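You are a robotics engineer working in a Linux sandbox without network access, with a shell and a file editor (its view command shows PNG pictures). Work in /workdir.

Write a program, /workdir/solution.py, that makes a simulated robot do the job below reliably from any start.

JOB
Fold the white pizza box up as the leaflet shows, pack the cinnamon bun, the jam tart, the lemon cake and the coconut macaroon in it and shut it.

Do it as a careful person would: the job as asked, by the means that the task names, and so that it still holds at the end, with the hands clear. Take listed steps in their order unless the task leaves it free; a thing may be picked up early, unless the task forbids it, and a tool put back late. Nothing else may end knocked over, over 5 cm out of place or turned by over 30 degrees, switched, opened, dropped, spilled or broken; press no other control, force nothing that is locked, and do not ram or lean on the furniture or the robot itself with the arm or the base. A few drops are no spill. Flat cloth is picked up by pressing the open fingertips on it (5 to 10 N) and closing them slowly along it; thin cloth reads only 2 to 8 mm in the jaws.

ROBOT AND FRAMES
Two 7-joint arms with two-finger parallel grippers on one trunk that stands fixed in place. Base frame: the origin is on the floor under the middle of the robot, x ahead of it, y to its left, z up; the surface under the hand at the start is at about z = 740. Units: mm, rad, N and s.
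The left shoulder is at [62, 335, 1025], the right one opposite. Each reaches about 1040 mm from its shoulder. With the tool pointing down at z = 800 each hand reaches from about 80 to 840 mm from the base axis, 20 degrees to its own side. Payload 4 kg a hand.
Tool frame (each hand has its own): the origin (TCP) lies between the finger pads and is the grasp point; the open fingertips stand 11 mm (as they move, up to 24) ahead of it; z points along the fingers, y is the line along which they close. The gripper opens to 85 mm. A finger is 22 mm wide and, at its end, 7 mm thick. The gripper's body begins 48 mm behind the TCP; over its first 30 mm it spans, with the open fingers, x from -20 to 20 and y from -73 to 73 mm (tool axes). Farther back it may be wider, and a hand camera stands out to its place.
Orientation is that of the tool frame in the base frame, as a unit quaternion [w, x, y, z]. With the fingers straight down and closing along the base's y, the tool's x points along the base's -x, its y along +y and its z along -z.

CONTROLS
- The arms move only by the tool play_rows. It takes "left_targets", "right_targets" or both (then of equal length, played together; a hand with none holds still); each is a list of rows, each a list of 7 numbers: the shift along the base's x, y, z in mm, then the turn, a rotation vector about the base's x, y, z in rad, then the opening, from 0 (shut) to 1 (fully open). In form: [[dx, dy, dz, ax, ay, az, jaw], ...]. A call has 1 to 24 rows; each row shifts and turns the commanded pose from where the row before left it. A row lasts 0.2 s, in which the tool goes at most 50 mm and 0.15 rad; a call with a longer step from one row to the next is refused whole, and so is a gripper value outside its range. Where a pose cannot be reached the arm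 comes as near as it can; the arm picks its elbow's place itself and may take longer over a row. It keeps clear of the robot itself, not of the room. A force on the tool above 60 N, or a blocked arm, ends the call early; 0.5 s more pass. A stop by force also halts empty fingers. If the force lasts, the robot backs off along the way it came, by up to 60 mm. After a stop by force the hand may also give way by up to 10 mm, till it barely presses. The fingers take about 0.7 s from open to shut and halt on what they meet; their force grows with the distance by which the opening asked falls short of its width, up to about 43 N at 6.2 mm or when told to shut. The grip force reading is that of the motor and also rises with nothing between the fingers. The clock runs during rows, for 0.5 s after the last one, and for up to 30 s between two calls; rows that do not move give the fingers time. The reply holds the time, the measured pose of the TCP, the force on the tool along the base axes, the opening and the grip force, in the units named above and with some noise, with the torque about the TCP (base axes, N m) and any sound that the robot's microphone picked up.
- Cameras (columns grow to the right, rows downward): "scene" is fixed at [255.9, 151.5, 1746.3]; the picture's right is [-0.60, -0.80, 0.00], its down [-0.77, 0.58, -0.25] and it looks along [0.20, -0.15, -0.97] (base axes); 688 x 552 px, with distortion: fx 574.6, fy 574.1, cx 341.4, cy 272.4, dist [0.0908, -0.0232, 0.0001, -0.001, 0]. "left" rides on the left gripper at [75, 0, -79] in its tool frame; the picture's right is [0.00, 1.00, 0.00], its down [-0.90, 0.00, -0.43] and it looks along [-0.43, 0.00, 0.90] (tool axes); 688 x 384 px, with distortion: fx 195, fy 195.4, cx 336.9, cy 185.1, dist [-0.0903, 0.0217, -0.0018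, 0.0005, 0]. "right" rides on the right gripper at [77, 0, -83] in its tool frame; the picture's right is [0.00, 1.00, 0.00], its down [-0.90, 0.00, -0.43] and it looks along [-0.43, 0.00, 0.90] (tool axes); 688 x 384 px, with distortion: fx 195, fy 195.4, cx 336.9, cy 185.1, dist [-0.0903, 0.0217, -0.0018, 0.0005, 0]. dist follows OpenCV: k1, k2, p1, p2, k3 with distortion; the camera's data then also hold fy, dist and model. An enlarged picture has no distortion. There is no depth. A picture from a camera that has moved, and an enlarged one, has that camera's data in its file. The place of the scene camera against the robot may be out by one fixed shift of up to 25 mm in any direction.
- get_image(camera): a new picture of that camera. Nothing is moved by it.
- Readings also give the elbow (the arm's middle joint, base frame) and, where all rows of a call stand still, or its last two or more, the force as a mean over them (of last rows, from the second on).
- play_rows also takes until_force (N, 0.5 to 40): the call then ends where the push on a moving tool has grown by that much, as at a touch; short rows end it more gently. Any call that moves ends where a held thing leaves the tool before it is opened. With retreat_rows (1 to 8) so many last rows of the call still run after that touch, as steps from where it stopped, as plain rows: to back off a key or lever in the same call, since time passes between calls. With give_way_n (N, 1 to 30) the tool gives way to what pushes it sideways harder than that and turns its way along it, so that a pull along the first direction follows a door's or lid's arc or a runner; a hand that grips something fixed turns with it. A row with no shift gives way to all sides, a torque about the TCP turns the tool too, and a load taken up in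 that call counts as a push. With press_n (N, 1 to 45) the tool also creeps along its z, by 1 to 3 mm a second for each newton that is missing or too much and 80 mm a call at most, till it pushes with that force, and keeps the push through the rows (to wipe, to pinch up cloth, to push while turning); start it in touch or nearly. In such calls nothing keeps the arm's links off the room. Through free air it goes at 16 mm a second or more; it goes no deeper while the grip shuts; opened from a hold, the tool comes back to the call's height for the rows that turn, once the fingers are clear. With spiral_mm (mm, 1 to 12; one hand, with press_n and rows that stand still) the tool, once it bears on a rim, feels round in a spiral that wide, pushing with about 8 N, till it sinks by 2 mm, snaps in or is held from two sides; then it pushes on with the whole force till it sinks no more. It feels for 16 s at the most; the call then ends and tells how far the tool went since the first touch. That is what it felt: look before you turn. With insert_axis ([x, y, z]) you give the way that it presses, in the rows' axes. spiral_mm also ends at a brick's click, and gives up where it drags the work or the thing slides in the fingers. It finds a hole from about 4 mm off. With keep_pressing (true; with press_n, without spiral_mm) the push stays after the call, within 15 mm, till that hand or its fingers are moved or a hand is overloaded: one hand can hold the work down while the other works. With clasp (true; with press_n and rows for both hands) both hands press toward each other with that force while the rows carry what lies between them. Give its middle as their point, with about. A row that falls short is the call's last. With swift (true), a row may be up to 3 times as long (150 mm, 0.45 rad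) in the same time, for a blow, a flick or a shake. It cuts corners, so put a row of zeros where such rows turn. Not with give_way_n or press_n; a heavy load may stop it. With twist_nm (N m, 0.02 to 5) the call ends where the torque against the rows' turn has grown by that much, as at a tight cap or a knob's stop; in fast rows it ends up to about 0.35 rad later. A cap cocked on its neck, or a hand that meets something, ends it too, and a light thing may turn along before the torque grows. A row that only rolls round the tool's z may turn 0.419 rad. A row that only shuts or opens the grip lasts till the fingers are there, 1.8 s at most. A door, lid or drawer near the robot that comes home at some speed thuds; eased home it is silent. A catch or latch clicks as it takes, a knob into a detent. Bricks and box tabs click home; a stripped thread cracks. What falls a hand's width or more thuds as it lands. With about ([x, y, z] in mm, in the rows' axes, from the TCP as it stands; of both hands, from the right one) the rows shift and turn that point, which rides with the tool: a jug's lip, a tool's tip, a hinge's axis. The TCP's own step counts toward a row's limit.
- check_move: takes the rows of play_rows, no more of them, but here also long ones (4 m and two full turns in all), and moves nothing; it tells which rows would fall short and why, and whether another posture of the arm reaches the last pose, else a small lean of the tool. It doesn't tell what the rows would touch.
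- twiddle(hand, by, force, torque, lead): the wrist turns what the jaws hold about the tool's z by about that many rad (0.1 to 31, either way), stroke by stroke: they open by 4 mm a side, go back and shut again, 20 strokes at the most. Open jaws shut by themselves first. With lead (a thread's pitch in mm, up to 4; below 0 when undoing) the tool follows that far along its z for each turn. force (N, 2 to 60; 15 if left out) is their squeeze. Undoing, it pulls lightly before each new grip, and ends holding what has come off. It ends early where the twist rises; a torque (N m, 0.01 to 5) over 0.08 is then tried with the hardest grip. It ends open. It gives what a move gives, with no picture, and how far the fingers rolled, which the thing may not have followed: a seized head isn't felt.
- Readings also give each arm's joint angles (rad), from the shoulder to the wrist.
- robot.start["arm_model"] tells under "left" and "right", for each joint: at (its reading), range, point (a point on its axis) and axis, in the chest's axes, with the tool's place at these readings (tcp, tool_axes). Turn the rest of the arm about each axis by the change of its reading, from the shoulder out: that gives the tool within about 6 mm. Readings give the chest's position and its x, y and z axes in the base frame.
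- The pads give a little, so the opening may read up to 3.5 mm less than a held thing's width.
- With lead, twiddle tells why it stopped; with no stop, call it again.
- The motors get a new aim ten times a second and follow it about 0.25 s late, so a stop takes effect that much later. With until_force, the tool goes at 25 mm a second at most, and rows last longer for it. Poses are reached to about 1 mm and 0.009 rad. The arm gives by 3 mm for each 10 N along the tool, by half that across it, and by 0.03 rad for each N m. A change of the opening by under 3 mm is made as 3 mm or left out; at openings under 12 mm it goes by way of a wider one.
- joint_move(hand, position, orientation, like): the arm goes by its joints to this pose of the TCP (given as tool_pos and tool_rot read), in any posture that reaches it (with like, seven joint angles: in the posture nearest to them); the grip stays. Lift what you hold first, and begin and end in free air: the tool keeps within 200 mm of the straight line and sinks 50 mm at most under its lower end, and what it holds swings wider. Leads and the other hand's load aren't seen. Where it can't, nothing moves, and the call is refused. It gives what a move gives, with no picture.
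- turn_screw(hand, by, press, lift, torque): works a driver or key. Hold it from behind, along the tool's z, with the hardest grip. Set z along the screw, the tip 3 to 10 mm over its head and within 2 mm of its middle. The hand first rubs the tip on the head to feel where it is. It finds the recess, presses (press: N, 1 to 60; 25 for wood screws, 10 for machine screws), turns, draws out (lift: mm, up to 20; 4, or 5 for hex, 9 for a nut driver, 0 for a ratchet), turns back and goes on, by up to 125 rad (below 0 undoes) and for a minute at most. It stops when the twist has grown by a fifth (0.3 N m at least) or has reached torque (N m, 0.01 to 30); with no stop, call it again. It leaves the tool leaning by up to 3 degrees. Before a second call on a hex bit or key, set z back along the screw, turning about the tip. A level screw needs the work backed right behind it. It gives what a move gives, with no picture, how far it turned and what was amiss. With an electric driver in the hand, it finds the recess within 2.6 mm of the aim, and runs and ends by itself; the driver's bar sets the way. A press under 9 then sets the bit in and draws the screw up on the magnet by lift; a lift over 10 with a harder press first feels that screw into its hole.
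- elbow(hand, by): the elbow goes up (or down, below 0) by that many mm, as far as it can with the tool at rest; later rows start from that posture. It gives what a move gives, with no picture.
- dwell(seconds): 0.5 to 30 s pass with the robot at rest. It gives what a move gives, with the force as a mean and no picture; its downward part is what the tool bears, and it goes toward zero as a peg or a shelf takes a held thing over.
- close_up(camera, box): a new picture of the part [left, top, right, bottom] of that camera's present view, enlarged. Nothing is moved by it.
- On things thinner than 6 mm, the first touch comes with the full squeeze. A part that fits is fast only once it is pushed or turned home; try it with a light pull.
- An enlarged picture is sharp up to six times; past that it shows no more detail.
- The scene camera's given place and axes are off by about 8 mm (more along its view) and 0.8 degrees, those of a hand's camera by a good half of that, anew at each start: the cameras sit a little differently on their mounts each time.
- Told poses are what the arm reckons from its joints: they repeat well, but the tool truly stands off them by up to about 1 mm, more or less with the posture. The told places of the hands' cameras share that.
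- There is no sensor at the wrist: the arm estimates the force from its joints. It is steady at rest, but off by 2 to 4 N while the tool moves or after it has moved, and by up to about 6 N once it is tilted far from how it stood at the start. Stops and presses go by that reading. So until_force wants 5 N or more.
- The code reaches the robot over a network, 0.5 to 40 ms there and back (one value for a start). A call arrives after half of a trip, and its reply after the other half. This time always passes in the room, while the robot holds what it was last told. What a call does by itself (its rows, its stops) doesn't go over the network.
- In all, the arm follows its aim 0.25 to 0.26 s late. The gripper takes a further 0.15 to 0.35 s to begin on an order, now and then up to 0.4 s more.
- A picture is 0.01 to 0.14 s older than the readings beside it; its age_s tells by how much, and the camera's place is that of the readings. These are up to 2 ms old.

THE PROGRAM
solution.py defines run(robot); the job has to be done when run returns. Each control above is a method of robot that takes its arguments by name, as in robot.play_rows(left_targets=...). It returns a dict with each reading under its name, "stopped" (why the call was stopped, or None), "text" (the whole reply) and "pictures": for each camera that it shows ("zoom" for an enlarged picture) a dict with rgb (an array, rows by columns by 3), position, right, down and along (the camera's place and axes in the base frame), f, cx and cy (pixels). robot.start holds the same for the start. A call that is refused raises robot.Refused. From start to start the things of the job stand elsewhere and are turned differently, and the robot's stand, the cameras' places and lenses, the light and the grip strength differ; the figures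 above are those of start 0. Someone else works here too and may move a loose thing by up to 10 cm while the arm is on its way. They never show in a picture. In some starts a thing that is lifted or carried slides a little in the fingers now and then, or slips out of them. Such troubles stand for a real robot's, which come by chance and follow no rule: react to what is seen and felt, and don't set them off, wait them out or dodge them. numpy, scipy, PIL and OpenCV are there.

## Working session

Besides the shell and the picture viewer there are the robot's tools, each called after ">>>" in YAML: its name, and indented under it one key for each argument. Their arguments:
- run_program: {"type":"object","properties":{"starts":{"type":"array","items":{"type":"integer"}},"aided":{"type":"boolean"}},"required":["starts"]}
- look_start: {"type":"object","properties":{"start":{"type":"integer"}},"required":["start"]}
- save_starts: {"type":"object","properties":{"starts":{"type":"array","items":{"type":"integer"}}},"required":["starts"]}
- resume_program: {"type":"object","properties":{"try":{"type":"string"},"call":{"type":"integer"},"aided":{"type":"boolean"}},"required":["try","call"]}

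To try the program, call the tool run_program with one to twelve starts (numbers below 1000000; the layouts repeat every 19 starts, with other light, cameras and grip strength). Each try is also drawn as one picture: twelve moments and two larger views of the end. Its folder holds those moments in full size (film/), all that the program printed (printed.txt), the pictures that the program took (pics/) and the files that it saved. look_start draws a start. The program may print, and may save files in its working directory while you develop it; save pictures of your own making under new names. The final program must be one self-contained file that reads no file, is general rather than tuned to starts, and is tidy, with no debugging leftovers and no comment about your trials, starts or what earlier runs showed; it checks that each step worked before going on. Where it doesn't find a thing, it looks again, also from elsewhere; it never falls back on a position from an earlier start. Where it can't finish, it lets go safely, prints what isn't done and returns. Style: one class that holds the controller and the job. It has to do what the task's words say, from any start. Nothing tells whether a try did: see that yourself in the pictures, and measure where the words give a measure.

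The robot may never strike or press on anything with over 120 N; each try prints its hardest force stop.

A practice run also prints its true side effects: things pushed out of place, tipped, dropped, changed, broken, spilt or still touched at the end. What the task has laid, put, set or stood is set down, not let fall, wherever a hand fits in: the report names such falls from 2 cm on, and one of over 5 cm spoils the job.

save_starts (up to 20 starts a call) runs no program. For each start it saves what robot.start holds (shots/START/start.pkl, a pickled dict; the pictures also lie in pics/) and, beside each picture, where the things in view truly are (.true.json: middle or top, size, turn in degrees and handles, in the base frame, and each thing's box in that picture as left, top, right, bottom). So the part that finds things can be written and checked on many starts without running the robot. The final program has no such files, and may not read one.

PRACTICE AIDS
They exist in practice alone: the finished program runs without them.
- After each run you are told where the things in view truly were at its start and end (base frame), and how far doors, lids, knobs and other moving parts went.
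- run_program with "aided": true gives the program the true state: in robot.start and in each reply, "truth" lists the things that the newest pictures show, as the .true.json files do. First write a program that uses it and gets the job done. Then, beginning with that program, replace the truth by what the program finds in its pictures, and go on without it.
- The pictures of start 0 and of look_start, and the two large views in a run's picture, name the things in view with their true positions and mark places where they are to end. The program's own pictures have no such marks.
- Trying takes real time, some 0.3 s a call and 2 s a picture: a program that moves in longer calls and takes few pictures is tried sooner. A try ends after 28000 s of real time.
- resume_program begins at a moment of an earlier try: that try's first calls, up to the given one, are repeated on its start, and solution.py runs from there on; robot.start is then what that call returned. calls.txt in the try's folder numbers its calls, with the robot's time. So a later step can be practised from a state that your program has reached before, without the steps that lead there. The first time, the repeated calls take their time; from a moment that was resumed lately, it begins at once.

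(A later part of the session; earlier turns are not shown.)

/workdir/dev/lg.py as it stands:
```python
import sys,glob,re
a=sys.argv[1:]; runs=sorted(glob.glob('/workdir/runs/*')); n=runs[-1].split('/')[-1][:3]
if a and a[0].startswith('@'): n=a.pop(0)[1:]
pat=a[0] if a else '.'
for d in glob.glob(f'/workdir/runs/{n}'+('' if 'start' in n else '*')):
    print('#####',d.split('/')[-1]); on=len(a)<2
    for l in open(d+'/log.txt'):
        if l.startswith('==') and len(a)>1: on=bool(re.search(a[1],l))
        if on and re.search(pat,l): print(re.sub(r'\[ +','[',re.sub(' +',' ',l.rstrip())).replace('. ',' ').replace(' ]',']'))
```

>>> run_program:
  starts: [18,45,47,49,60,61,67,70,72,73,74]
  aided: true

```text
start 18: the program ran to its end; ended at 1105 s after 613 calls; force stops 0; side effects: none; picture: runs/048_start18/film.png
truly, at the start (base frame, mm): white pizza box middle [382.0, -202.0, 741.0], turned 11.0 degrees; cinnamon bun middle [509.0, 250.0, 759.0], turned 133.0 degrees; white pizza box inside top [382.0, -201.0, 743.0], turned 11.0 degrees; jam tart middle [452.0, 312.0, 759.0], turned -147.0 degrees; lemon cake middle [448.0, 193.0, 760.0], turned -67.0 degrees; coconut macaroon middle [390.0, 254.0, 761.0], turned 13.0 degrees; small cake board middle [450.0, 252.0, 744.0], turned -47.0 degrees; white pizza box right back ear middle [461.0, -79.0, 741.0], turned to 0.0 degrees (shut 90.0, open 0.0); white pizza box back wall middle [362.0, -98.0, 741.0], turned to -0.0 degrees (shut 90.0, open 0.0); white pizza box right lid wing middle [431.0, 22.0, 741.0], turned to 0.0 degrees (shut 90.0, open 0.0); white pizza box right side middle [481.0, -183.0, 741.0], turned to -0.0 degrees (shut 90.0, open 0.0); white pizza box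 lid middle [342.0, 1.0, 741.0], turned to 0.0 degrees (shut 90.0, open 0.0); white pizza box left back ear middle [263.0, -118.0, 741.0], turned to 0.0 degrees (shut 90.0, open 0.0); white pizza box left lid wing middle [252.0, -13.0, 741.0], turned to 0.0 degrees (shut 90.0, open 0.0); white pizza box lid flap middle [323.0, 96.0, 741.0], turned to 0.0 degrees (shut 90.0, open 0.0); pizza box leaflet middle [757.0, -156.0, 873.0], turned -78.0 degrees
truly, at the end (base frame, mm): white pizza box middle [386.0, -212.0, 741.0], turned -1.0 degrees; cinnamon bun middle [417.0, -185.0, 753.0], turned 152.0 degrees; white pizza box inside top [386.0, -211.0, 743.0], turned -1.0 degrees; jam tart middle [359.0, -238.0, 753.0], turned -122.0 degrees; lemon cake middle [360.0, -184.0, 754.0], turned -46.0 degrees; coconut macaroon middle [411.0, -238.0, 755.0], turned 33.0 degrees; white pizza box wall top middle [384.0, -291.0, 791.0], turned to 77.4 degrees (shut 90.0, open 0.0); white pizza box lid flap middle [384.0, -283.0, 776.0], turned to 89.0 degrees (shut 90.0, open 0.0); white pizza box front wall middle [384.0, -294.0, 766.0], turned to 89.6 degrees (shut 90.0, open 0.0); white pizza box inner wall middle [384.0, -287.0, 768.0], turned to 101.6 degrees (shut 90.0, open 0.0); small cake board middle [449.0, 295.0, 744.0], turned -26.0 degrees; white pizza box lid middle [386.0, -205.0, 793.0], turned to 90.4 degrees (shut 90.0, open 0.0); white pizza box right lid wing middle [456.0, -211.0, 775.0], turned to 96.7 degrees (shut 90.0, open 0.0); white pizza box right side middle [462.0, -214.0, 766.0], turned to 90.9 degrees (shut 90.0, open 0.0); white pizza box left lid wing middle [316.0, -207.0, 775.0], turned to 96.3 degrees (shut 90.0, open 0.0); white pizza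 box left side middle [310.0, -210.0, 766.0], turned to 91.1 degrees (shut 90.0, open 0.0)
truly, parts that move: white pizza box right back ear turns from 90 (shut) to 0 (open) degrees: 0 at the start, -73 to 164.7 on the way, 94 at the end; white pizza box back wall turns from 90 (shut) to 0 (open) degrees: -0 at the start, -1.1 to 90.7 on the way, 87.7 at the end; white pizza box right lid wing turns from 90 (shut) to 0 (open) degrees: 0 at the start, 0 to 165.2 on the way, 96.7 at the end; white pizza box right side turns from 90 (shut) to 0 (open) degrees: -0 at the start, -0 to 159.2 on the way, 90.9 at the end; white pizza box lid turns from 90 (shut) to 0 (open) degrees: 0 at the start, -1.6 to 90.4 on the way, 90.4 at the end; white pizza box left back ear turns from 90 (shut) to 0 (open) degrees: 0 at the start, -75.9 to 166.7 on the way, 94.2 at the end; white pizza box left lid wing turns from 90 (shut) to 0 (open) degrees: 0 at the start, 0 to 165.2 on the way, 96.3 at the end; white pizza box lid flap turns from 90 (shut) to 0 (open) degrees: 0 at the start, -1.6 to 108.6 on the way, 89 at the end

start 45: the program ran to its end; ended at 769 s after 474 calls; force stops 1, the hardest at 60 N; side effects: cake box lid is still touched; picture: runs/048_start45/film.png
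truly, at the start (base frame, mm): white pizza box middle [369.0, -206.0, 741.0], turned -146.0 degrees; cinnamon bun middle [333.0, 201.0, 759.0], turned -98.0 degrees; white pizza box inside top [370.0, -208.0, 743.0], turned -146.0 degrees; jam tart middle [321.0, 117.0, 759.0], turned -18.0 degrees; lemon cake middle [417.0, 189.0, 760.0], turned 62.0 degrees; coconut macaroon middle [404.0, 105.0, 761.0], turned 142.0 degrees; white pizza box left lid wing middle [561.0, -331.0, 741.0], turned to 0.0 degrees (shut 90.0, open 0.0); white pizza box left back ear middle [511.0, -238.0, 741.0], turned to 0.0 degrees (shut 90.0, open 0.0); white pizza box lid middle [483.0, -379.0, 741.0], turned to 0.0 degrees (shut 90.0, open 0.0); pizza box leaflet middle [729.0, -184.0, 873.0], turned -93.0 degrees; white pizza box back wall middle [427.0, -295.0, 741.0], turned to -0.0 degrees (shut 90.0, open 0.0); white pizza box lid flap middle [537.0, -459.0, 741.0], turned to 0.0 degrees (shut 90.0, open 0.0); white pizza box left side middle [453.0, -150.0, 741.0], turned to -0.0 degrees (shut 90.0, open 0.0); white pizza box right lid wing middle [410.0, -432.0, 741.0], turned to 0.0 degrees (shut 90.0, open 0.0); white pizza box right back ear middle [343.0, -350.0, 741.0], turned to 0.0 degrees (shut 90.0, open 0.0); small cake board middle [369.0, 153.0, 744.0], turned 82.0 degrees
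truly, at the end (base frame, mm): white pizza box middle [477.0, -65.0, 743.0], turned 171.0 degrees; jam tart middle [321.0, 117.0, 759.0], turned -18.0 degrees; coconut macaroon middle [404.0, 105.0, 761.0], turned 142.0 degrees; white pizza box right lid wing middle [356.0, -260.0, 742.0], turned to 0.1 degrees (shut 90.0, open 0.0); white pizza box lid middle [446.0, -270.0, 741.0], turned to 0.0 degrees (shut 90.0, open 0.0); white pizza box back wall middle [461.0, -170.0, 741.0], turned to 1.0 degrees (shut 90.0, open 0.0); white pizza box right back ear middle [417.0, -133.0, 766.0], turned to 94.8 degrees (shut 90.0, open 0.0); white pizza box left back ear middle [515.0, -148.0, 766.0], turned to 95.3 degrees (shut 90.0, open 0.0); white pizza box left lid wing middle [536.0, -287.0, 742.0], turned to 0.1 degrees (shut 90.0, open 0.0); white pizza box lid flap middle [434.0, -355.0, 759.0], turned to 62.1 degrees (shut 90.0, open 0.0); white pizza box right side middle [401.0, -54.0, 768.0], turned to 89.9 degrees (shut 90.0, open 0.0); white pizza box left side middle [553.0, -77.0, 768.0], turned to 89.9 degrees (shut 90.0, open 0.0); pizza box leaflet middle [754.0, -173.0, 873.0], turned -86.0 degrees; small cake board middle [369.0, 153.0, 744.0], turned 82.0 degrees; small red t-shirt middle [673.0, -550.0, 772.0], its own corners (two of the hem, then the upper outer ends) [[594.0, -555.0, 741.0], [666.0, -547.0, 741.0], [722.0, -649.0, 741.0], [622.0, -472.0, 742.0]], the middle of its top edge [757.0, -573.0, 745.0], 20% lying open
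truly, parts that move: white pizza box left lid wing turns from 90 (shut) to 0 (open) degrees: 0 at the start, 0 to 0.1 on the way, 0.1 at the end; white pizza box left back ear turns from 90 (shut) to 0 (open) degrees: 0 at the start, -74.7 to 163.1 on the way, 95.3 at the end; white pizza box lid turns from 90 (shut) to 0 (open) degrees: 0 at the start, -0.8 to 0.1 on the way, 0 at the end; white pizza box back wall turns from 90 (shut) to 0 (open) degrees: -0 at the start, -0.3 to 83.7 on the way, 1 at the end; white pizza box lid flap turns from 90 (shut) to 0 (open) degrees: 0 at the start, -1.3 to 109.7 on the way, 62.1 at the end; white pizza box left side turns from 90 (shut) to 0 (open) degrees: -0 at the start, -0 to 159.7 on the way, 89.9 at the end; white pizza box right lid wing turns from 90 (shut) to 0 (open) degrees: 0 at the start, -0.1 to 0.1 on the way, 0.1 at the end; white pizza box right back ear turns from 90 (shut) to 0 (open) degrees: 0 at the start, -72.3 to 162.4 on the way, 94.8 at the end

start 47: the program ran to its end; ended at 905 s after 515 calls; force stops 0; side effects: none; picture: runs/048_start47/film.png
truly, at the start (base frame, mm): white pizza box middle [399.0, -257.0, 741.0], turned 161.0 degrees; cinnamon bun middle [447.0, 43.0, 759.0], turned 69.0 degrees; white pizza box inside top [399.0, -259.0, 743.0], turned 161.0 degrees; jam tart middle [477.0, 122.0, 759.0], turned 149.0 degrees; lemon cake middle [368.0, 74.0, 760.0], turned -131.0 degrees; coconut macaroon middle [399.0, 152.0, 761.0], turned -51.0 degrees; small cake board middle [423.0, 98.0, 744.0], turned -111.0 degrees; white pizza box left side middle [495.0, -290.0, 741.0], turned to -0.0 degrees (shut 90.0, open 0.0); white pizza box left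 front ear middle [530.0, -189.0, 741.0], turned to -0.0 degrees (shut 90.0, open 0.0); white pizza box front wall middle [434.0, -157.0, 741.0], turned to -0.0 degrees (shut 90.0, open 0.0); white pizza box left back ear middle [460.0, -390.0, 741.0], turned to 0.0 degrees (shut 90.0, open 0.0); white pizza box wall top middle [443.0, -130.0, 741.0], turned to -0.0 degrees (shut 90.0, open 0.0); white pizza box back wall middle [364.0, -357.0, 741.0], turned to -0.0 degrees (shut 90.0, open 0.0); white pizza box inner wall middle [452.0, -104.0, 741.0], turned to 0.0 degrees (shut 90.0, open 0.0); pizza box leaflet middle [739.0, -200.0, 873.0], turned -97.0 degrees; white pizza box right side middle [304.0, -224.0, 741.0], turned to -0.0 degrees (shut 90.0, open 0.0)
truly, at the end (base frame, mm): white pizza box middle [447.0, -218.0, 741.0], turned -177.0 degrees; cinnamon bun middle [475.0, -249.0, 753.0], turned 68.0 degrees; white pizza box inside top [447.0, -220.0, 743.0], turned -177.0 degrees; jam tart middle [418.0, -195.0, 753.0], turned 150.0 degrees; lemon cake middle [420.0, -251.0, 754.0], turned -131.0 degrees; coconut macaroon middle [473.0, -190.0, 755.0], turned -52.0 degrees; white pizza box right back ear middle [402.0, -298.0, 766.0], turned to 93.1 degrees (shut 90.0, open 0.0); white pizza box back wall middle [451.0, -301.0, 766.0], turned to 87.7 degrees (shut 90.0, open 0.0); white pizza box left back ear middle [500.0, -291.0, 766.0], turned to 94.0 degrees (shut 90.0, open 0.0); white pizza box lid middle [447.0, -225.0, 792.0], turned to 91.1 degrees (shut 90.0, open 0.0); white pizza box right lid wing middle [377.0, -226.0, 773.0], turned to 95.3 degrees (shut 90.0, open 0.0); white pizza box right side middle [370.0, -223.0, 766.0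], turned to 89.7 degrees (shut 90.0, open 0.0); white pizza box left lid wing middle [516.0, -217.0, 773.0], turned to 97.1 degrees (shut 90.0, open 0.0); white pizza box left side middle [523.0, -214.0, 766.0], turned to 90.9 degrees (shut 90.0, open 0.0); white pizza box wall top middle [442.0, -140.0, 791.0], turned to 86.7 degrees (shut 90.0, open 0.0); white pizza box lid flap middle [442.0, -148.0, 773.0], turned to 88.4 degrees (shut 90.0, open 0.0)
truly, parts that move: white pizza box left side turns from 90 (shut) to 0 (open) degrees: -0 at the start, -0 to 159.3 on the way, 90.9 at the end; white pizza box left front ear turns from 90 (shut) to 0 (open) degrees: -0 at the start, -73.4 to 150 on the way, 89.6 at the end; white pizza box front wall turns from 90 (shut) to 0 (open) degrees: -0 at the start, -0 to 90.5 on the way, 89.4 at the end; white pizza box left back ear turns from 90 (shut) to 0 (open) degrees: 0 at the start, -73.4 to 167.4 on the way, 94 at the end; white pizza box wall top turns from 90 (shut) to 0 (open) degrees: -0 at the start, -1.8 to 96.8 on the way, 86.7 at the end; white pizza box back wall turns from 90 (shut) to 0 (open) degrees: -0 at the start, -0.4 to 90.7 on the way, 87.7 at the end; white pizza box inner wall turns from 90 (shut) to 0 (open) degrees: 0 at the start, 0 to 108.9 on the way, 92.4 at the end; white pizza box right side turns from 90 (shut) to 0 (open) degrees: -0 at the start, -0 to 153.9 on the way, 89.7 at the end

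start 49: the program ran to its end; ended at 952 s after 523 calls; force stops 0; side effects: none; picture: runs/048_start49/film.png
truly, at the start (base frame, mm): white pizza box middle [561.0, -197.0, 741.0], turned -146.0 degrees; cinnamon bun middle [639.0, 41.0, 759.0], turned -1.0 degrees; white pizza box inside top [562.0, -199.0, 743.0], turned -146.0 degrees; jam tart middle [723.0, 39.0, 759.0], turned 79.0 degrees; lemon cake middle [641.0, 125.0, 760.0], turned 159.0 degrees; coconut macaroon middle [725.0, 123.0, 761.0], turned -121.0 degrees; white pizza box right side middle [477.0, -254.0, 741.0], turned to -0.0 degrees (shut 90.0, open 0.0); white pizza box right front ear middle [417.0, -165.0, 741.0], turned to -0.0 degrees (shut 90.0, open 0.0); white pizza box front wall middle [502.0, -109.0, 741.0], turned to -0.0 degrees (shut 90.0, open 0.0); white pizza box right back ear middle [537.0, -341.0, 741.0], turned to 0.0 degrees (shut 90.0, open 0.0); white pizza box back wall middle [621.0, -285.0, 741.0], turned to -0.0 degrees (shut 90.0, open 0.0); white pizza box wall top middle [486.0, -86.0, 741.0], turned to -0.0 degrees (shut 90.0, open 0.0); white pizza box inner wall middle [471.0, -63.0, 741.0], turned to 0.0 degrees (shut 90.0, open 0.0); white pizza box left side middle [645.0, -140.0, 741.0], turned to -0.0 degrees (shut 90.0, open 0.0); white pizza box left front ear middle [585.0, -51.0, 741.0], turned to -0.0 degrees (shut 90.0, open 0.0); white pizza box left back ear middle [704.0, -228.0, 741.0], turned to 0.0 degrees (shut 90.0, open 0.0)
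truly, at the end (base frame, mm): white pizza box middle [535.0, -129.0, 741.0], turned -176.0 degrees; cinnamon bun middle [565.0, -158.0, 753.0], turned -1.0 degrees; white pizza box inside top [535.0, -130.0, 743.0], turned -176.0 degrees; jam tart middle [506.0, -106.0, 753.0], turned 80.0 degrees; lemon cake middle [509.0, -159.0, 754.0], turned 158.0 degrees; coconut macaroon middle [561.0, -100.0, 755.0], turned -120.0 degrees; white pizza box right back ear middle [491.0, -209.0, 766.0], turned to 92.1 degrees (shut 90.0, open 0.0); white pizza box back wall middle [540.0, -211.0, 766.0], turned to 87.8 degrees (shut 90.0, open 0.0); white pizza box left back ear middle [589.0, -202.0, 766.0], turned to 92.3 degrees (shut 90.0, open 0.0); white pizza box right lid wing middle [465.0, -137.0, 771.0], turned to 94.8 degrees (shut 90.0, open 0.0); white pizza box right side middle [458.0, -134.0, 766.0], turned to 89.5 degrees (shut 90.0, open 0.0); white pizza box lid middle [535.0, -135.0, 790.0], turned to 92.9 degrees (shut 90.0, open 0.0)
truly, parts that move: white pizza box right side turns from 90 (shut) to 0 (open) degrees: -0 at the start, -0 to 159.1 on the way, 89.5 at the end; white pizza box right front ear turns from 90 (shut) to 0 (open) degrees: -0 at the start, -72.9 to 149.6 on the way, 89.6 at the end; white pizza box front wall turns from 90 (shut) to 0 (open) degrees: -0 at the start, -0 to 90.6 on the way, 89.4 at the end; white pizza box right back ear turns from 90 (shut) to 0 (open) degrees: 0 at the start, -72.9 to 165.8 on the way, 92.1 at the end; white pizza box back wall turns from 90 (shut) to 0 (open) degrees: -0 at the start, -0.1 to 90.7 on the way, 87.8 at the end; white pizza box wall top turns from 90 (shut) to 0 (open) degrees: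 -0 at the start, -1.5 to 97.8 on the way, 85.8 at the end; white pizza box inner wall turns from 90 (shut) to 0 (open) degrees: 0 at the start, -1 to 109.3 on the way, 93.4 at the end; white pizza box left side turns from 90 (shut) to 0 (open) degrees: -0 at the start, -0 to 159.1 on the way, 89.6 at the end

start 60: the program ran to its end; ended at 957 s after 527 calls; force stops 0; side effects: none; picture: runs/048_start60/film.png
truly, at the start (base frame, mm): white pizza box middle [499.0, -278.0, 741.0], turned 177.0 degrees; cinnamon bun middle [423.0, 219.0, 759.0], turned -113.0 degrees; white pizza box inside top [499.0, -279.0, 743.0], turned 177.0 degrees; jam tart middle [391.0, 142.0, 759.0], turned -33.0 degrees; lemon cake middle [501.0, 186.0, 760.0], turned 47.0 degrees; coconut macaroon middle [468.0, 109.0, 761.0], turned 127.0 degrees; small cake board middle [446.0, 164.0, 744.0], turned 67.0 degrees; white pizza box right front ear middle [404.0, -165.0, 742.0], turned to 0.0 degrees (shut 90.0, open 0.0); white pizza box wall top middle [506.0, -144.0, 742.0], turned to -0.0 degrees (shut 90.0, open 0.0); white pizza box front wall middle [505.0, -172.0, 742.0], turned to 0.0 degrees (shut 90.0, open 0.0); white pizza box inner wall middle [508.0, -116.0, 742.0], turned to -0.0 degrees (shut 90.0, open 0.0); white pizza box right side middle [398.0, -272.0, 741.0], turned to 0.0 degrees (shut 90.0, open 0.0); white pizza box left front ear middle [606.0, -176.0, 741.0], turned to -0.0 degrees (shut 90.0, open 0.0); pizza box leaflet middle [730.0, -207.0, 873.0], turned -94.0 degrees; white pizza box left side middle [600.0, -283.0, 741.0], turned to -0.0 degrees (shut 90.0, open 0.0); white pizza box right back ear middle [392.0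, -378.0, 741.0], turned to 0.0 degrees (shut 90.0, open 0.0)
truly, at the end (base frame, mm): white pizza box middle [378.0, -261.0, 741.0], turned -167.0 degrees; cinnamon bun middle [410.0, -284.0, 753.0], turned -112.0 degrees; white pizza box inside top [378.0, -262.0, 743.0], turned -167.0 degrees; jam tart middle [344.0, -242.0, 753.0], turned -31.0 degrees; lemon cake middle [357.0, -295.0, 754.0], turned 44.0 degrees; coconut macaroon middle [397.0, -228.0, 755.0], turned 127.0 degrees; white pizza box back wall middle [397.0, -341.0, 766.0], turned to 87.5 degrees (shut 90.0, open 0.0); white pizza box right back ear middle [348.0, -348.0, 766.0], turned to 90.1 degrees (shut 90.0, open 0.0); white pizza box left back ear middle [443.0, -325.0, 766.0], turned to 91.5 degrees (shut 90.0, open 0.0); white pizza box lid middle [379.0, -267.0, 792.0], turned to 91.0 degrees (shut 90.0, open 0.0); white pizza box right lid wing middle [310.0, -280.0, 774.0], turned to 95.9 degrees (shut 90.0, open 0.0); white pizza box right side middle [303.0, -278.0, 766.0], turned to 90.3 degrees (shut 90.0, open 0.0); white pizza box left side middle [452.0, -243.0, 766.0], turned to 89.9 degrees (shut 90.0, open 0.0); white pizza box wall top middle [359.0, -184.0, 791.0], turned to 85.7 degrees (shut 90.0, open 0.0); white pizza box lid flap middle [361.0, -192.0, 774.0], turned to 88.4 degrees (shut 90.0, open 0.0); small red t-shirt middle [671.0, -599.0, 769.0], its own corners (two of the hem, then the upper outer ends) [[594.0, -607.0, 741.0], [667.0, -598.0, 741.0], [722.0, -699.0, 741.0], [612.0, -524.0, 741.0]], the middle of its top edge [757.0, -623.0, 745.0], 22% lying open
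truly, parts that move: white pizza box right front ear turns from 90 (shut) to 0 (open) degrees: 0 at the start, -73.5 to 148.7 on the way, 89.6 at the end; white pizza box wall top turns from 90 (shut) to 0 (open) degrees: -0 at the start, -3.6 to 97.6 on the way, 85.7 at the end; white pizza box front wall turns from 90 (shut) to 0 (open) degrees: 0 at the start, 0 to 90.6 on the way, 89.4 at the end; white pizza box inner wall turns from 90 (shut) to 0 (open) degrees: -0 at the start, -0 to 109.7 on the way, 93.4 at the end; white pizza box right side turns from 90 (shut) to 0 (open) degrees: 0 at the start, 0 to 159.3 on the way, 90.3 at the end; white pizza box left front ear turns from 90 (shut) to 0 (open) degrees: -0 at the start, -70.1 to 147.5 on the way, 89.6 at the end; white pizza box left side turns from 90 (shut) to 0 (open) degrees: -0 at the start, -0 to 158.3 on the way, 89.9 at the end; white pizza box right back ear turns from 90 (shut) to 0 (open) degrees: 0 at the start, -73.4 to 159.9 on the way, 90.1 at the end

start 61: the program ran to its end; ended at 902 s after 496 calls; force stops 0; side effects: none; picture: runs/048_start61/film.png
truly, at the start (base frame, mm): white pizza box middle [498.0, -174.0, 741.0], turned -167.0 degrees; cinnamon bun middle [625.0, 137.0, 759.0], turned 125.0 degrees; white pizza box inside top [499.0, -176.0, 743.0], turned -167.0 degrees; jam tart middle [577.0, 206.0, 759.0], turned -155.0 degrees; lemon cake middle [557.0, 89.0, 760.0], turned -75.0 degrees; coconut macaroon middle [508.0, 157.0, 761.0], turned 5.0 degrees; small cake board middle [567.0, 147.0, 744.0], turned -55.0 degrees; white pizza box back wall middle [522.0, -278.0, 741.0], turned to -0.0 degrees (shut 90.0, open 0.0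); white pizza box right back ear middle [423.0, -299.0, 741.0], turned to 0.0 degrees (shut 90.0, open 0.0); white pizza box right side middle [400.0, -196.0, 741.0], turned to -0.0 degrees (shut 90.0, open 0.0); white pizza box left back ear middle [620.0, -255.0, 741.0], turned to 0.0 degrees (shut 90.0, open 0.0); white pizza box left side middle [597.0, -152.0, 741.0], turned to -0.0 degrees (shut 90.0, open 0.0); white pizza box lid middle [544.0, -376.0, 741.0], turned to 0.0 degrees (shut 90.0, open 0.0); white pizza box right lid wing middle [456.0, -399.0, 741.0], turned to 0.0 degrees (shut 90.0, open 0.0); white pizza box front wall middle [475.0, -70.0, 741.0], turned to -0.0 degrees (shut 90.0, open 0.0); white pizza box inner wall middle [463.0, -16.0, 741.0], turned to 0.0 degrees (shut 90.0, open 0.0)
truly, at the end (base frame, mm): white pizza box middle [506.0, -71.0, 741.0], turned 179.0 degrees; cinnamon bun middle [534.0, -100.0, 753.0], turned 125.0 degrees; white pizza box inside top [506.0, -72.0, 743.0], turned 179.0 degrees; jam tart middle [479.0, -44.0, 753.0], turned -154.0 degrees; lemon cake middle [478.0, -100.0, 754.0], turned -75.0 degrees; coconut macaroon middle [532.0, -45.0, 755.0], turned 5.0 degrees; white pizza box right back ear middle [456.0, -147.0, 766.0], turned to 91.7 degrees (shut 90.0, open 0.0); white pizza box back wall middle [505.0, -153.0, 766.0], turned to 87.6 degrees (shut 90.0, open 0.0); white pizza box left back ear middle [554.0, -148.0, 766.0], turned to 91.9 degrees (shut 90.0, open 0.0)
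truly, parts that move: white pizza box back wall turns from 90 (shut) to 0 (open) degrees: -0 at the start, -0.8 to 90.6 on the way, 87.6 at the end; white pizza box right back ear turns from 90 (shut) to 0 (open) degrees: 0 at the start, -72.7 to 159.6 on the way, 91.7 at the end; white pizza box right side turns from 90 (shut) to 0 (open) degrees: -0 at the start, -0 to 159.1 on the way, 89.8 at the end; white pizza box left back ear turns from 90 (shut) to 0 (open) degrees: 0 at the start, -72.6 to 163 on the way, 91.9 at the end; white pizza box left side turns from 90 (shut) to 0 (open) degrees: -0 at the start, -0 to 159 on the way, 89.9 at the end; white pizza box lid turns from 90 (shut) to 0 (open) degrees: 0 at the start, -1.5 to 91.7 on the way, 91.7 at the end; white pizza box right lid wing turns from 90 (shut) to 0 (open) degrees: 0 at the start, 0 to 160.1 on the way, 93.4 at the end; white pizza box front wall turns from 90 (shut) to 0 (open) degrees: -0 at the start, -0 to 90.6 on the way, 89.4 at the end

start 67: the program ran to its end; ended at 874 s after 493 calls; force stops 0; side effects: none; picture: runs/048_start67/film.png
truly, at the start (base frame, mm): white pizza box middle [452.0, -223.0, 741.0], turned -167.0 degrees; cinnamon bun middle [360.0, 138.0, 759.0], turned -54.0 degrees; white pizza box inside top [452.0, -224.0, 743.0], turned -167.0 degrees; jam tart middle [410.0, 70.0, 759.0], turned 26.0 degrees; lemon cake middle [428.0, 187.0, 760.0], turned 106.0 degrees; coconut macaroon middle [477.0, 120.0, 761.0], turned -174.0 degrees; white pizza box left side middle [551.0, -200.0, 741.0], turned to -0.0 degrees (shut 90.0, open 0.0); white pizza box left front ear middle [526.0, -95.0, 741.0], turned to -0.0 degrees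 (shut 90.0, open 0.0); white pizza box front wall middle [428.0, -119.0, 741.0], turned to -0.0 degrees (shut 90.0, open 0.0); white pizza box left back ear middle [574.0, -303.0, 741.0], turned to 0.0 degrees (shut 90.0, open 0.0); white pizza box wall top middle [422.0, -92.0, 741.0], turned to -0.0 degrees (shut 90.0, open 0.0); white pizza box back wall middle [476.0, -326.0, 741.0], turned to -0.0 degrees (shut 90.0, open 0.0); white pizza box inner wall middle [416.0, -65.0, 741.0], turned to 0.0 degrees (shut 90.0, open 0.0); white pizza box right side middle [353.0, -245.0, 741.0], turned to -0.0 degrees (shut 90.0, open 0.0); pizza box leaflet middle [764.0, -247.0, 873.0], turned -89.0 degrees; white pizza box right front ear middle [330.0, -140.0, 741.0], turned to -0.0 degrees (shut 90.0, open 0.0)
truly, at the end (base frame, mm): white pizza box middle [490.0, -115.0, 741.0], turned 177.0 degrees; cinnamon bun middle [517.0, -148.0, 753.0], turned -54.0 degrees; white pizza box inside top [490.0, -116.0, 743.0], turned 177.0 degrees; jam tart middle [464.0, -88.0, 753.0], turned 27.0 degrees; lemon cake middle [463.0, -141.0, 754.0], turned 106.0 degrees; coconut macaroon middle [517.0, -89.0, 755.0], turned -176.0 degrees; white pizza box right back ear middle [437.0, -190.0, 766.0], turned to 90.1 degrees (shut 90.0, open 0.0); white pizza box back wall middle [486.0, -197.0, 766.0], turned to 87.5 degrees (shut 90.0, open 0.0); white pizza box left back ear middle [535.0, -195.0, 766.0], turned to 90.7 degrees (shut 90.0, open 0.0); white pizza box lid middle [490.0, -122.0, 791.0], turned to 91.9 degrees (shut 90.0, open 0.0); white pizza box right lid wing middle [420.0, -115.0, 773.0], turned to 95.8 degrees (shut 90.0, open 0.0)
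truly, parts that move: white pizza box left side turns from 90 (shut) to 0 (open) degrees: -0 at the start, -0 to 159 on the way, 90 at the end; white pizza box left front ear turns from 90 (shut) to 0 (open) degrees: -0 at the start, -72.5 to 149.1 on the way, 89.6 at the end; white pizza box front wall turns from 90 (shut) to 0 (open) degrees: -0 at the start, -0 to 90.6 on the way, 89.4 at the end; white pizza box left back ear turns from 90 (shut) to 0 (open) degrees: 0 at the start, -72.4 to 163.4 on the way, 90.7 at the end; white pizza box wall top turns from 90 (shut) to 0 (open) degrees: -0 at the start, -0 to 97.6 on the way, 84.5 at the end; white pizza box back wall turns from 90 (shut) to 0 (open) degrees: -0 at the start, -0.4 to 90.5 on the way, 87.5 at the end; white pizza box inner wall turns from 90 (shut) to 0 (open) degrees: 0 at the start, -3 to 109.4 on the way, 94.6 at the end; white pizza box right side turns from 90 (shut) to 0 (open) degrees: -0 at the start, -0 to 151.5 on the way, 89.6 at the end

start 70: the program ran to its end; ended at 974 s after 562 calls; force stops 0; side effects: none; picture: runs/048_start70/film.png
truly, at the start (base frame, mm): white pizza box middle [550.0, -164.0, 741.0], turned -172.0 degrees; cinnamon bun middle [370.0, 208.0, 759.0], turned -26.0 degrees; white pizza box inside top [551.0, -165.0, 743.0], turned -172.0 degrees; jam tart middle [445.0, 171.0, 759.0], turned 54.0 degrees; lemon cake middle [407.0, 283.0, 760.0], turned 134.0 degrees; coconut macaroon middle [483.0, 246.0, 761.0], turned -146.0 degrees; small cake board middle [426.0, 227.0, 744.0], turned 154.0 degrees; white pizza box right front ear middle [435.0, -72.0, 741.0], turned to -0.0 degrees (shut 90.0, open 0.0); white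 pizza box right side middle [450.0, -178.0, 741.0], turned to -0.0 degrees (shut 90.0, open 0.0); white pizza box front wall middle [535.0, -59.0, 741.0], turned to -0.0 degrees (shut 90.0, open 0.0); white pizza box wall top middle [531.0, -31.0, 741.0], turned to -0.0 degrees (shut 90.0, open 0.0); white pizza box inner wall middle [527.0, -4.0, 741.0], turned to 0.0 degrees (shut 90.0, open 0.0); white pizza box right back ear middle [465.0, -283.0, 741.0], turned to 0.0 degrees (shut 90.0, open 0.0); white pizza box left front ear middle [635.0, -43.0, 741.0], turned to -0.0 degrees (shut 90.0, open 0.0); white pizza box back wall middle [565.0, -269.0, 741.0], turned to -0.0 degrees (shut 90.0, open 0.0); white pizza box left side middle [650.0, -149.0, 741.0], turned to -0.0 degrees (shut 90.0, open 0.0)
truly, at the end (base frame, mm): white pizza box middle [494.0, -16.0, 741.0], turned -178.0 degrees; cinnamon bun middle [524.0, -46.0, 753.0], turned -27.0 degrees; white pizza box inside top [494.0, -18.0, 743.0], turned -178.0 degrees; jam tart middle [464.0, 8.0, 753.0], turned 54.0 degrees; lemon cake middle [466.0, -47.0, 754.0], turned 133.0 degrees; coconut macaroon middle [521.0, 13.0, 755.0], turned -147.0 degrees; small cake board middle [426.0, 227.0, 744.0], turned 154.0 degrees
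truly, parts that move: white pizza box right front ear turns from 90 (shut) to 0 (open) degrees: -0 at the start, -73.1 to 150.2 on the way, 89.6 at the end; white pizza box right side turns from 90 (shut) to 0 (open) degrees: -0 at the start, -0 to 159.2 on the way, 89.9 at the end; white pizza box front wall turns from 90 (shut) to 0 (open) degrees: -0 at the start, -0 to 90.6 on the way, 89.4 at the end; white pizza box wall top turns from 90 (shut) to 0 (open) degrees: -0 at the start, -2.2 to 97.8 on the way, 88.9 at the end; white pizza box inner wall turns from 90 (shut) to 0 (open) degrees: 0 at the start, 0 to 109.3 on the way, 90.3 at the end; white pizza box right back ear turns from 90 (shut) to 0 (open) degrees: 0 at the start, -73.1 to 167.7 on the way, 92.7 at the end; white pizza box left front ear turns from 90 (shut) to 0 (open) degrees: -0 at the start, -73 to 148.6 on the way, 89.6 at the end; white pizza box back wall turns from 90 (shut) to 0 (open) degrees: -0 at the start, -0 to 90.7 on the way, 87.6 at the end

start 72: the program ran to its end; ended at 944 s after 527 calls; force stops 0; side effects: none; picture: runs/048_start72/film.png
truly, at the start (base frame, mm): white pizza box middle [619.0, -294.0, 742.0], turned -160.0 degrees; cinnamon bun middle [533.0, -11.0, 759.0], turned 90.0 degrees; white pizza box inside top [619.0, -295.0, 743.0], turned -160.0 degrees; jam tart middle [533.0, 73.0, 759.0], turned 170.0 degrees; lemon cake middle [449.0, -11.0, 760.0], turned -110.0 degrees; coconut macaroon middle [449.0, 73.0, 761.0], turned -30.0 degrees; white pizza box right side middle [523.0, -328.0, 742.0], turned to 0.0 degrees (shut 90.0, open 0.0); white pizza box right front ear middle [487.0, -227.0, 742.0], turned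 to -0.0 degrees (shut 90.0, open 0.0); white pizza box right back ear middle [559.0, -427.0, 742.0], turned to 0.0 degrees (shut 90.0, open 0.0); white pizza box front wall middle [583.0, -194.0, 742.0], turned to -0.0 degrees (shut 90.0, open 0.0); white pizza box back wall middle [655.0, -394.0, 742.0], turned to 0.2 degrees (shut 90.0, open 0.0); white pizza box wall top middle [573.0, -168.0, 742.0], turned to 0.0 degrees (shut 90.0, open 0.0); white pizza box inner wall middle [564.0, -142.0, 742.0], turned to 0.0 degrees (shut 90.0, open 0.0); small cake board middle [491.0, 31.0, 744.0], turned -90.0 degrees; white pizza box right lid wing middle [604.0, -523.0, 743.0], turned to -0.0 degrees (shut 90.0, open 0.0); white pizza box left side middle [714.0, -259.0, 742.0], turned to 0.0 degrees (shut 90.0, open 0.0)
truly, at the end (base frame, mm): white pizza box middle [477.0, -187.0, 741.0], turned -174.0 degrees; cinnamon bun middle [507.0, -215.0, 753.0], turned 92.0 degrees; white pizza box inside top [478.0, -188.0, 743.0], turned -174.0 degrees; jam tart middle [447.0, -164.0, 753.0], turned 170.0 degrees; lemon cake middle [452.0, -219.0, 754.0], turned -112.0 degrees; coconut macaroon middle [502.0, -157.0, 755.0], turned -28.0 degrees; white pizza box right back ear middle [436.0, -269.0, 766.0], turned to 91.0 degrees (shut 90.0, open 0.0); white pizza box back wall middle [486.0, -269.0, 766.0], turned to 87.5 degrees (shut 90.0, open 0.0); white pizza box left back ear middle [534.0, -259.0, 766.0], turned to 91.5 degrees (shut 90.0, open 0.0); white pizza box lid middle [478.0, -194.0, 793.0], turned to 90.8 degrees (shut 90.0, open 0.0); white pizza box right side middle [401.0, -194.0, 766.0], turned to 88.9 degrees (shut 90.0, open 0.0); white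 pizza box left lid wing middle [547.0, -183.0, 774.0], turned to 97.2 degrees (shut 90.0, open 0.0); white pizza box left side middle [554.0, -179.0, 766.0], turned to 89.7 degrees (shut 90.0, open 0.0); white pizza box wall top middle [469.0, -108.0, 791.0], turned to 82.8 degrees (shut 90.0, open 0.0); white pizza box lid flap middle [470.0, -117.0, 775.0], turned to 88.6 degrees (shut 90.0, open 0.0)
truly, parts that move: white pizza box right side turns from 90 (shut) to 0 (open) degrees: 0 at the start, 0 to 150.2 on the way, 88.9 at the end; white pizza box right front ear turns from 90 (shut) to 0 (open) degrees: -0 at the start, -41.7 to 147.8 on the way, 89.6 at the end; white pizza box right back ear turns from 90 (shut) to 0 (open) degrees: 0 at the start, -41.7 to 159 on the way, 91 at the end; white pizza box front wall turns from 90 (shut) to 0 (open) degrees: -0 at the start, -0 to 90.6 on the way, 89.5 at the end; white pizza box back wall turns from 90 (shut) to 0 (open) degrees: 0.2 at the start, -0.5 to 90.6 on the way, 87.5 at the end; white pizza box wall top turns from 90 (shut) to 0 (open) degrees: 0 at the start, 0 to 97.2 on the way, 82.8 at the end; white pizza box inner wall turns from 90 (shut) to 0 (open) degrees: 0 at the start, -1.2 to 99.3 on the way, 96.3 at the end; white pizza box right lid wing turns from 90 (shut) to 0 (open) degrees: -0 at the start, -0 to 164.5 on the way, 96.2 at the end

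start 73: the program ran to its end; ended at 262 s after 158 calls; force stops 0; side effects: cake box is still touched; picture: runs/048_start73/film.png
truly, at the start (base frame, mm): white pizza box middle [328.0, -187.0, 741.0], turned -154.0 degrees; cinnamon bun middle [423.0, 121.0, 759.0], turned 115.0 degrees; white pizza box inside top [328.0, -188.0, 743.0], turned -154.0 degrees; jam tart middle [387.0, 197.0, 759.0], turned -165.0 degrees; lemon cake middle [347.0, 85.0, 760.0], turned -85.0 degrees; coconut macaroon middle [311.0, 161.0, 761.0], turned -5.0 degrees; white pizza box left lid wing middle [501.0, -337.0, 741.0], turned to 0.0 degrees (shut 90.0, open 0.0); white pizza box lid middle [418.0, -373.0, 741.0], turned to 0.0 degrees (shut 90.0, open 0.0); white pizza box left back ear middle [465.0, -238.0, 741.0], turned to 0.0 degrees (shut 90.0, open 0.0); white pizza box lid flap middle [460.0, -460.0, 741.0], turned to 0.0 degrees (shut 90.0, open 0.0); white pizza box back wall middle [374.0, -282.0, 741.0], turned to -0.0 degrees (shut 90.0, open 0.0); white pizza box right lid wing middle [337.0, -416.0, 741.0], turned to 0.0 degrees (shut 90.0, open 0.0); white pizza box left side middle [419.0, -143.0, 741.0], turned to -0.0 degrees (shut 90.0, open 0.0); white pizza box right back ear middle [283.0, -326.0, 741.0], turned to 0.0 degrees (shut 90.0, open 0.0); small cake board middle [367.0, 141.0, 744.0], turned -65.0 degrees; small red t-shirt middle [673.0, -551.0, 772.0], its own corners (two of the hem, then the upper outer ends) [[594.0, -555.0, 741.0], [666.0, -547.0, 741.0], [722.0, -649.0, 741.0], [618.0, -474.0, 741.0]], the middle of its top edge [757.0, -573.0, 745.0], 20% lying open
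truly, at the end (base frame, mm): white pizza box middle [417.0, -158.0, 741.0], turned 180.0 degrees; white pizza box inside top [417.0, -159.0, 743.0], turned 180.0 degrees; lemon cake middle [347.0, 85.0, 760.0], turned -85.0 degrees; coconut macaroon middle [311.0, 161.0, 761.0], turned -5.0 degrees; white pizza box right side middle [315.0, -157.0, 741.0], turned to -0.0 degrees (shut 90.0, open 0.0); white pizza box front wall middle [417.0, -51.0, 742.0], turned to 0.0 degrees (shut 90.0, open 0.0); white pizza box left side middle [493.0, -158.0, 766.0], turned to 90.0 degrees (shut 90.0, open 0.0); white pizza box wall top middle [417.0, -23.0, 742.0], turned to -0.0 degrees (shut 90.0, open 0.0); white pizza box right back ear middle [315.0, -263.0, 742.0], turned to 0.3 degrees (shut 90.0, open 0.0); white pizza box left front ear middle [512.0, -57.0, 766.0], turned to -40.1 degrees (shut 90.0, open 0.0); white pizza box right front ear middle [316.0, -50.0, 742.0], turned to 0.0 degrees (shut 90.0, open 0.0); white pizza box inner wall middle [417.0, 4.0, 742.0], turned to -0.0 degrees (shut 90.0, open 0.0); white pizza box back wall middle [416.0, -264.0, 741.0], turned to 0.0 degrees (shut 90.0, open 0.0); white pizza box left back ear middle [511.0, -257.0, 766.0], turned to -40.1 degrees (shut 90.0, open 0.0); white pizza box right lid wing middle [325.0, -368.0, 742.0], turned to 0.0 degrees (shut 90.0, open 0.0); white pizza box lid middle [416.0, -365.0, 741.0], turned to -0.0 degrees (shut 90.0, open 0.0)
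truly, parts that move: white pizza box left lid wing turns from 90 (shut) to 0 (open) degrees: 0 at the start, 0 to 0 on the way, 0 at the end; white pizza box lid turns from 90 (shut) to 0 (open) degrees: 0 at the start, 0 to 0 on the way, -0 at the end; white pizza box left back ear turns from 90 (shut) to 0 (open) degrees: 0 at the start, -74.1 to 0 on the way, -40.1 at the end; white pizza box lid flap turns from 90 (shut) to 0 (open) degrees: 0 at the start, 0 to 0 on the way, 0 at the end; white pizza box back wall turns from 90 (shut) to 0 (open) degrees: -0 at the start, -0 to -0 on the way, 0 at the end; white pizza box right lid wing turns from 90 (shut) to 0 (open) degrees: 0 at the start, 0 to 0 on the way, 0 at the end; white pizza box left side turns from 90 (shut) to 0 (open) degrees: -0 at the start, -0 to 159.5 on the way, 90 at the end; white pizza box right back ear turns from 90 (shut) to 0 (open) degrees: 0 at the start, 0 to 0.3 on the way, 0.3 at the end

start 74: the program ran to its end; ended at 873 s after 489 calls; force stops 0; side effects: none; picture: runs/048_start74/film.png
truly, at the start (base frame, mm): white pizza box middle [426.0, -72.0, 741.0], turned 155.0 degrees; cinnamon bun middle [354.0, 301.0, 759.0], turned -57.0 degrees; white pizza box inside top [425.0, -74.0, 743.0], turned 155.0 degrees; jam tart middle [399.0, 231.0, 759.0], turned 23.0 degrees; lemon cake middle [425.0, 347.0, 760.0], turned 103.0 degrees; coconut macaroon middle [470.0, 276.0, 761.0], turned -177.0 degrees; small cake board middle [412.0, 289.0, 744.0], turned 123.0 degrees; white pizza box right side middle [334.0, -30.0, 741.0], turned to -0.0 degrees (shut 90.0, open 0.0); white pizza box right back ear middle [290.0, -126.0, 741.0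], turned to 0.0 degrees (shut 90.0, open 0.0); white pizza box back wall middle [382.0, -169.0, 741.0], turned to -0.0 degrees (shut 90.0, open 0.0); white pizza box right front ear middle [379.0, 68.0, 741.0], turned to -0.0 degrees (shut 90.0, open 0.0); white pizza box front wall middle [471.0, 25.0, 741.0], turned to -0.0 degrees (shut 90.0, open 0.0); white pizza box wall top middle [482.0, 50.0, 741.0], turned to -0.0 degrees (shut 90.0, open 0.0); white pizza box left side middle [518.0, -114.0, 741.0], turned to -0.0 degrees (shut 90.0, open 0.0); white pizza box inner wall middle [494.0, 75.0, 741.0], turned to 0.0 degrees (shut 90.0, open 0.0); white pizza box left back ear middle [474.0, -210.0, 741.0], turned to 0.0 degrees (shut 90.0, open 0.0)
truly, at the end (base frame, mm): white pizza box middle [497.0, -45.0, 741.0], turned 180.0 degrees; cinnamon bun middle [525.0, -76.0, 753.0], turned -60.0 degrees; white pizza box inside top [497.0, -47.0, 743.0], turned 180.0 degrees; jam tart middle [469.0, -19.0, 753.0], turned 24.0 degrees; lemon cake middle [470.0, -76.0, 754.0], turned 102.0 degrees; coconut macaroon middle [525.0, -20.0, 755.0], turned -179.0 degrees; small cake board middle [412.0, 289.0, 744.0], turned 123.0 degrees; small red t-shirt middle [723.0, -501.0, 772.0], its own corners (two of the hem, then the upper outer ends) [[644.0, -505.0, 741.0], [716.0, -497.0, 741.0], [772.0, -599.0, 741.0], [668.0, -424.0, 741.0]], the middle of its top edge [807.0, -523.0, 745.0], 20% lying open; white pizza box right back ear middle [448.0, -123.0, 765.0], turned to 90.4 degrees (shut 90.0, open 0.0); white pizza box back wall middle [496.0, -128.0, 766.0], turned to 87.6 degrees (shut 90.0, open 0.0)
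truly, parts that move: white pizza box right side turns from 90 (shut) to 0 (open) degrees: -0 at the start, -0 to 159.5 on the way, 91.1 at the end; white pizza box right back ear turns from 90 (shut) to 0 (open) degrees: 0 at the start, -74.2 to 160 on the way, 90.4 at the end; white pizza box back wall turns from 90 (shut) to 0 (open) degrees: -0 at the start, -0.2 to 90.5 on the way, 87.6 at the end; white pizza box right front ear turns from 90 (shut) to 0 (open) degrees: -0 at the start, -74.2 to 151.7 on the way, 89.6 at the end; white pizza box front wall turns from 90 (shut) to 0 (open) degrees: -0 at the start, -0 to 90.6 on the way, 89.4 at the end; white pizza box wall top turns from 90 (shut) to 0 (open) degrees: -0 at the start, -0 to 97.9 on the way, 85.8 at the end; white pizza box left side turns from 90 (shut) to 0 (open) degrees: -0 at the start, -0 to 159.5 on the way, 91 at the end; white pizza box inner wall turns from 90 (shut) to 0 (open) degrees: 0 at the start, -3.5 to 100.9 on the way, 93.4 at the end
```

```bash
cd /workdir && python3 dev/lg.py @048_start73 | cut -c1-250 | tail -42; python3 dev/lg.py @048_start45 . fold_lid | cut -c1-250 | head -24
```

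```text
38 see stand_up 0.96 mv1 err(0.2,0.1,-0.1)
42 push l[0.4 -32.2 5.9] P[-4 0 -32] r[-95.5 5.1 5.3] P[11 0 -7] w58.5/7.1 box(-0.2,-0.1,0.1)
 |-1 r46 N11 T-7 |1 r46 N13 T-0 |6 r46 N13 T2 |11 r46 N11 T3 |15 r46 N11 T5 |21 r46 N11 T4 |27 r46 N11 T5 |36 r46 N9 T4 |46 r46 N12 T4 |55 r46 N11 T5 |65 r47 N11 T4
55 see lift_edge 0.91 mv1 err(-0.3,1.0,-0.0)
58 bent r[-52.1 6.3 26.2] P[11 2 -10] box(0.9,-0.8,-0.3) fS143 fFE-14 fBE-14
64 see stand_up 0.85 mv1 fS=84 fBE=-12 fS=84 err(0.1,0.9,0.2) fFE-8
67 bent r[-47.1 5.2 25.2] P[6 2 -23] box(-0.1,-0.9,-0.2) fS149 fFE-32 fBE-32
73 see stand_up 0.89 mv0 fS=94 fBE=-41 fS=94 err(0.2,0.7,0.2) fFE+20
78 slid [326.5 -188.5 205.3] [416.5 -158.5 180] r[-154.4 61.6 20.2] P[-1 1 -2] w2.7/35.3 box(-94.1,10.7,-25.2) fS90 fFE-40 fBE-40
81 see slide_box 0.94 mv0 err(-0.2,1.1,-0.0)
84 see hold 0.98 mv2 err(1.0,-0.8,-0.1)
87 hold l[1.8 -31.7 6.2] P[0 -1 -27] box(-1.3,1.2,-0.1)
90 see stand_up 0.87 mv1 err(0.6,0.1,0.2)
94 push l[2.5 -33.1 6.2] P[2 1 -33] r[80.5 4.6 7.1] P[-2 -2 -4] w56.8/1.4 box(-0.6,-0.3,-0.2)
 |2 r31 N2 T-4
97 see lift_edge 0.87 mv1 err(-0.3,0.6,0.4)
100 see stand_up 0.92 mv1 err(0.4,0.6,0.2)
104 push l[2.8 -33.3 6.2] P[2 2 -33] r[77.3 5.8 6.7] P[-3 0 -5] w56.4/1.7 box(-0.4,-0.6,-0.2)
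 |2 r28 N3 T-5
107 see lift_edge 0.86 mv1 err(-0.3,0.1,0.4)
110 see stand_up 0.91 mv1 err(0.5,0.4,0.2)
114 push l[2.6 -33.2 6.3] P[3 -1 -32] r[85 4.9 6.3] P[-4 -1 -8] w57.1/3.3 box(-0.5,-0.4,-0.2)
 |1 r36 N4 T-8
117 see lift_edge 0.87 mv1 err(-0.3,0.1,0.4)
120 see stand_up 0.91 mv1 err(0.3,0.2,0.2)
124 push l[2.7 -33.1 6.3] P[3 -1 -32] r[81.6 2.6 6.5] P[-4 0 -7] w56.8/3.5 box(-0.5,-0.2,-0.1)
 |1 r32 N4 T-7
127 see lift_edge 0.87 mv1 err(-0.2,0.1,0.4)
130 see stand_up 0.91 mv1 err(0.5,0.3,0.1)
134 push l[2.8 -33.2 6.2] P[4 0 -33] r[73.1 3.1 7.3] P[-2 0 -3] w56.1/0.6 box(-0.5,-0.3,-0.1)
 |4 r24 N2 T-3
137 see lift_edge 0.86 mv1 err(-0.1,-0.6,0.4)
140 see stand_up 0.91 mv1 err(0.5,0.2,0.1)
144 push l[2.7 -33.2 6.3] P[1 0 -32] r[86.5 3.8 6.9] P[-4 -1 -8] w57.5/2.8 box(-0.5,-0.2,-0.1)
 |2 r37 N4 T-8 |6 r33 N0 T-0
148 see lift_edge 0.85 mv1 err(-0.3,-0.1,0.5)
151 see stand_up 0.89 mv1 err(0.4,0.2,0.3)
155 push l[2.8 -33.3 6.4] P[4 -1 -31] r[81.4 3.3 7] P[-3 0 -5] w57.1/2.2 box(-0.4,-0.2,-0.3)
 |2 r32 N3 T-5
158 see lift_edge 0.87 mv1 err(-0.3,0.5,0.5)
FAILED JobFailed('a side does not stay up')
real 400 sim 261.6
##### 048_start45
== fold_lid call 391 t 654.5
394 see stand_up 0.80 mv0 err(-0.4,-0.1,-0.1) IW-9
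398 push l[1.5 168.1 6.1] P[3 0 -31] r[79.5 203.4 5.5] P[-10 -1 -15] w59.5/7.3 box(0.4,0.1,0.1 tilt1) FL62
 |-1 r35 N9 T-15 |1 r29 N2 T-5
402 see lift_edge 0.76 mv1 err(-0.4,0.6,-0.0) IW-9
405 see stand_up 0.83 mv1 err(-0.7,-0.0,-0.3) IW-9
409 push l[1.4 168.1 6.1] P[3 1 -32] r[75.3 201.8 5.6] P[-8 0 -15] w59.2/7.1 box(0.7,0.0,0.3 tilt1)
 |-0 r31 N7 T-15 |3 r21 N1 T-3
413 see lift_edge 0.74 mv1 err(-0.6,0.6,-0.0) IW-9
416 see stand_up 0.83 mv1 err(-0.8,-0.1,-0.2) IW-9
420 push l[1.6 168.2 6.1] P[3 0 -31] r[82.2 202 3.4] P[-10 1 -16] w59.5/8.4 box(0.8,0.1,0.2 tilt1)
 |-4 r38 N9 T-16 |0 r34 N6 T-10 |2 r28 N-0 T-1
425 see lift_edge 0.75 mv1 err(-0.4,0.9,0.0) IW-9
428 see stand_up 0.83 mv1 err(-0.9,0.0,-0.3) IW-9
432 push l[1.5 168.1 6.1] P[2 0 -32] r[82 202 3.3] P[-11 0 -20] w60.0/9.5 box(0.9,-0.0,0.3 tilt1)
 |-4 r37 N9 T-20 |-0 r33 N8 T-14 |2 r26 N1 T-2
437 see lift_edge 0.76 mv1 err(-0.4,0.4,0.0) IW-9
440 see stand_up 0.84 mv1 err(-0.5,-0.1,-0.1) IW-9
444 push l[1.5 168.3 6.1] P[4 -1 -30] r[77.4 202 5] P[-13 0 -22] w60.8/10.9 box(0.5,0.1,0.1 tilt1)
 |-2 r33 N13 T-22 |-0 r25 N5 T-12
448 see lift_edge 0.76 mv1 err(-0.3,0.7,0.1) IW-9
451 see stand_up 0.83 mv1 err(-0.5,0.1,-0.2) IW-9
455 push l[1.5 168.2 6.1] P[2 1 -32] r[83.1 200.9 2.8] P[-10 1 -24] w60.4/9.7 box(0.6,0.1,0.2 tilt1)
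```

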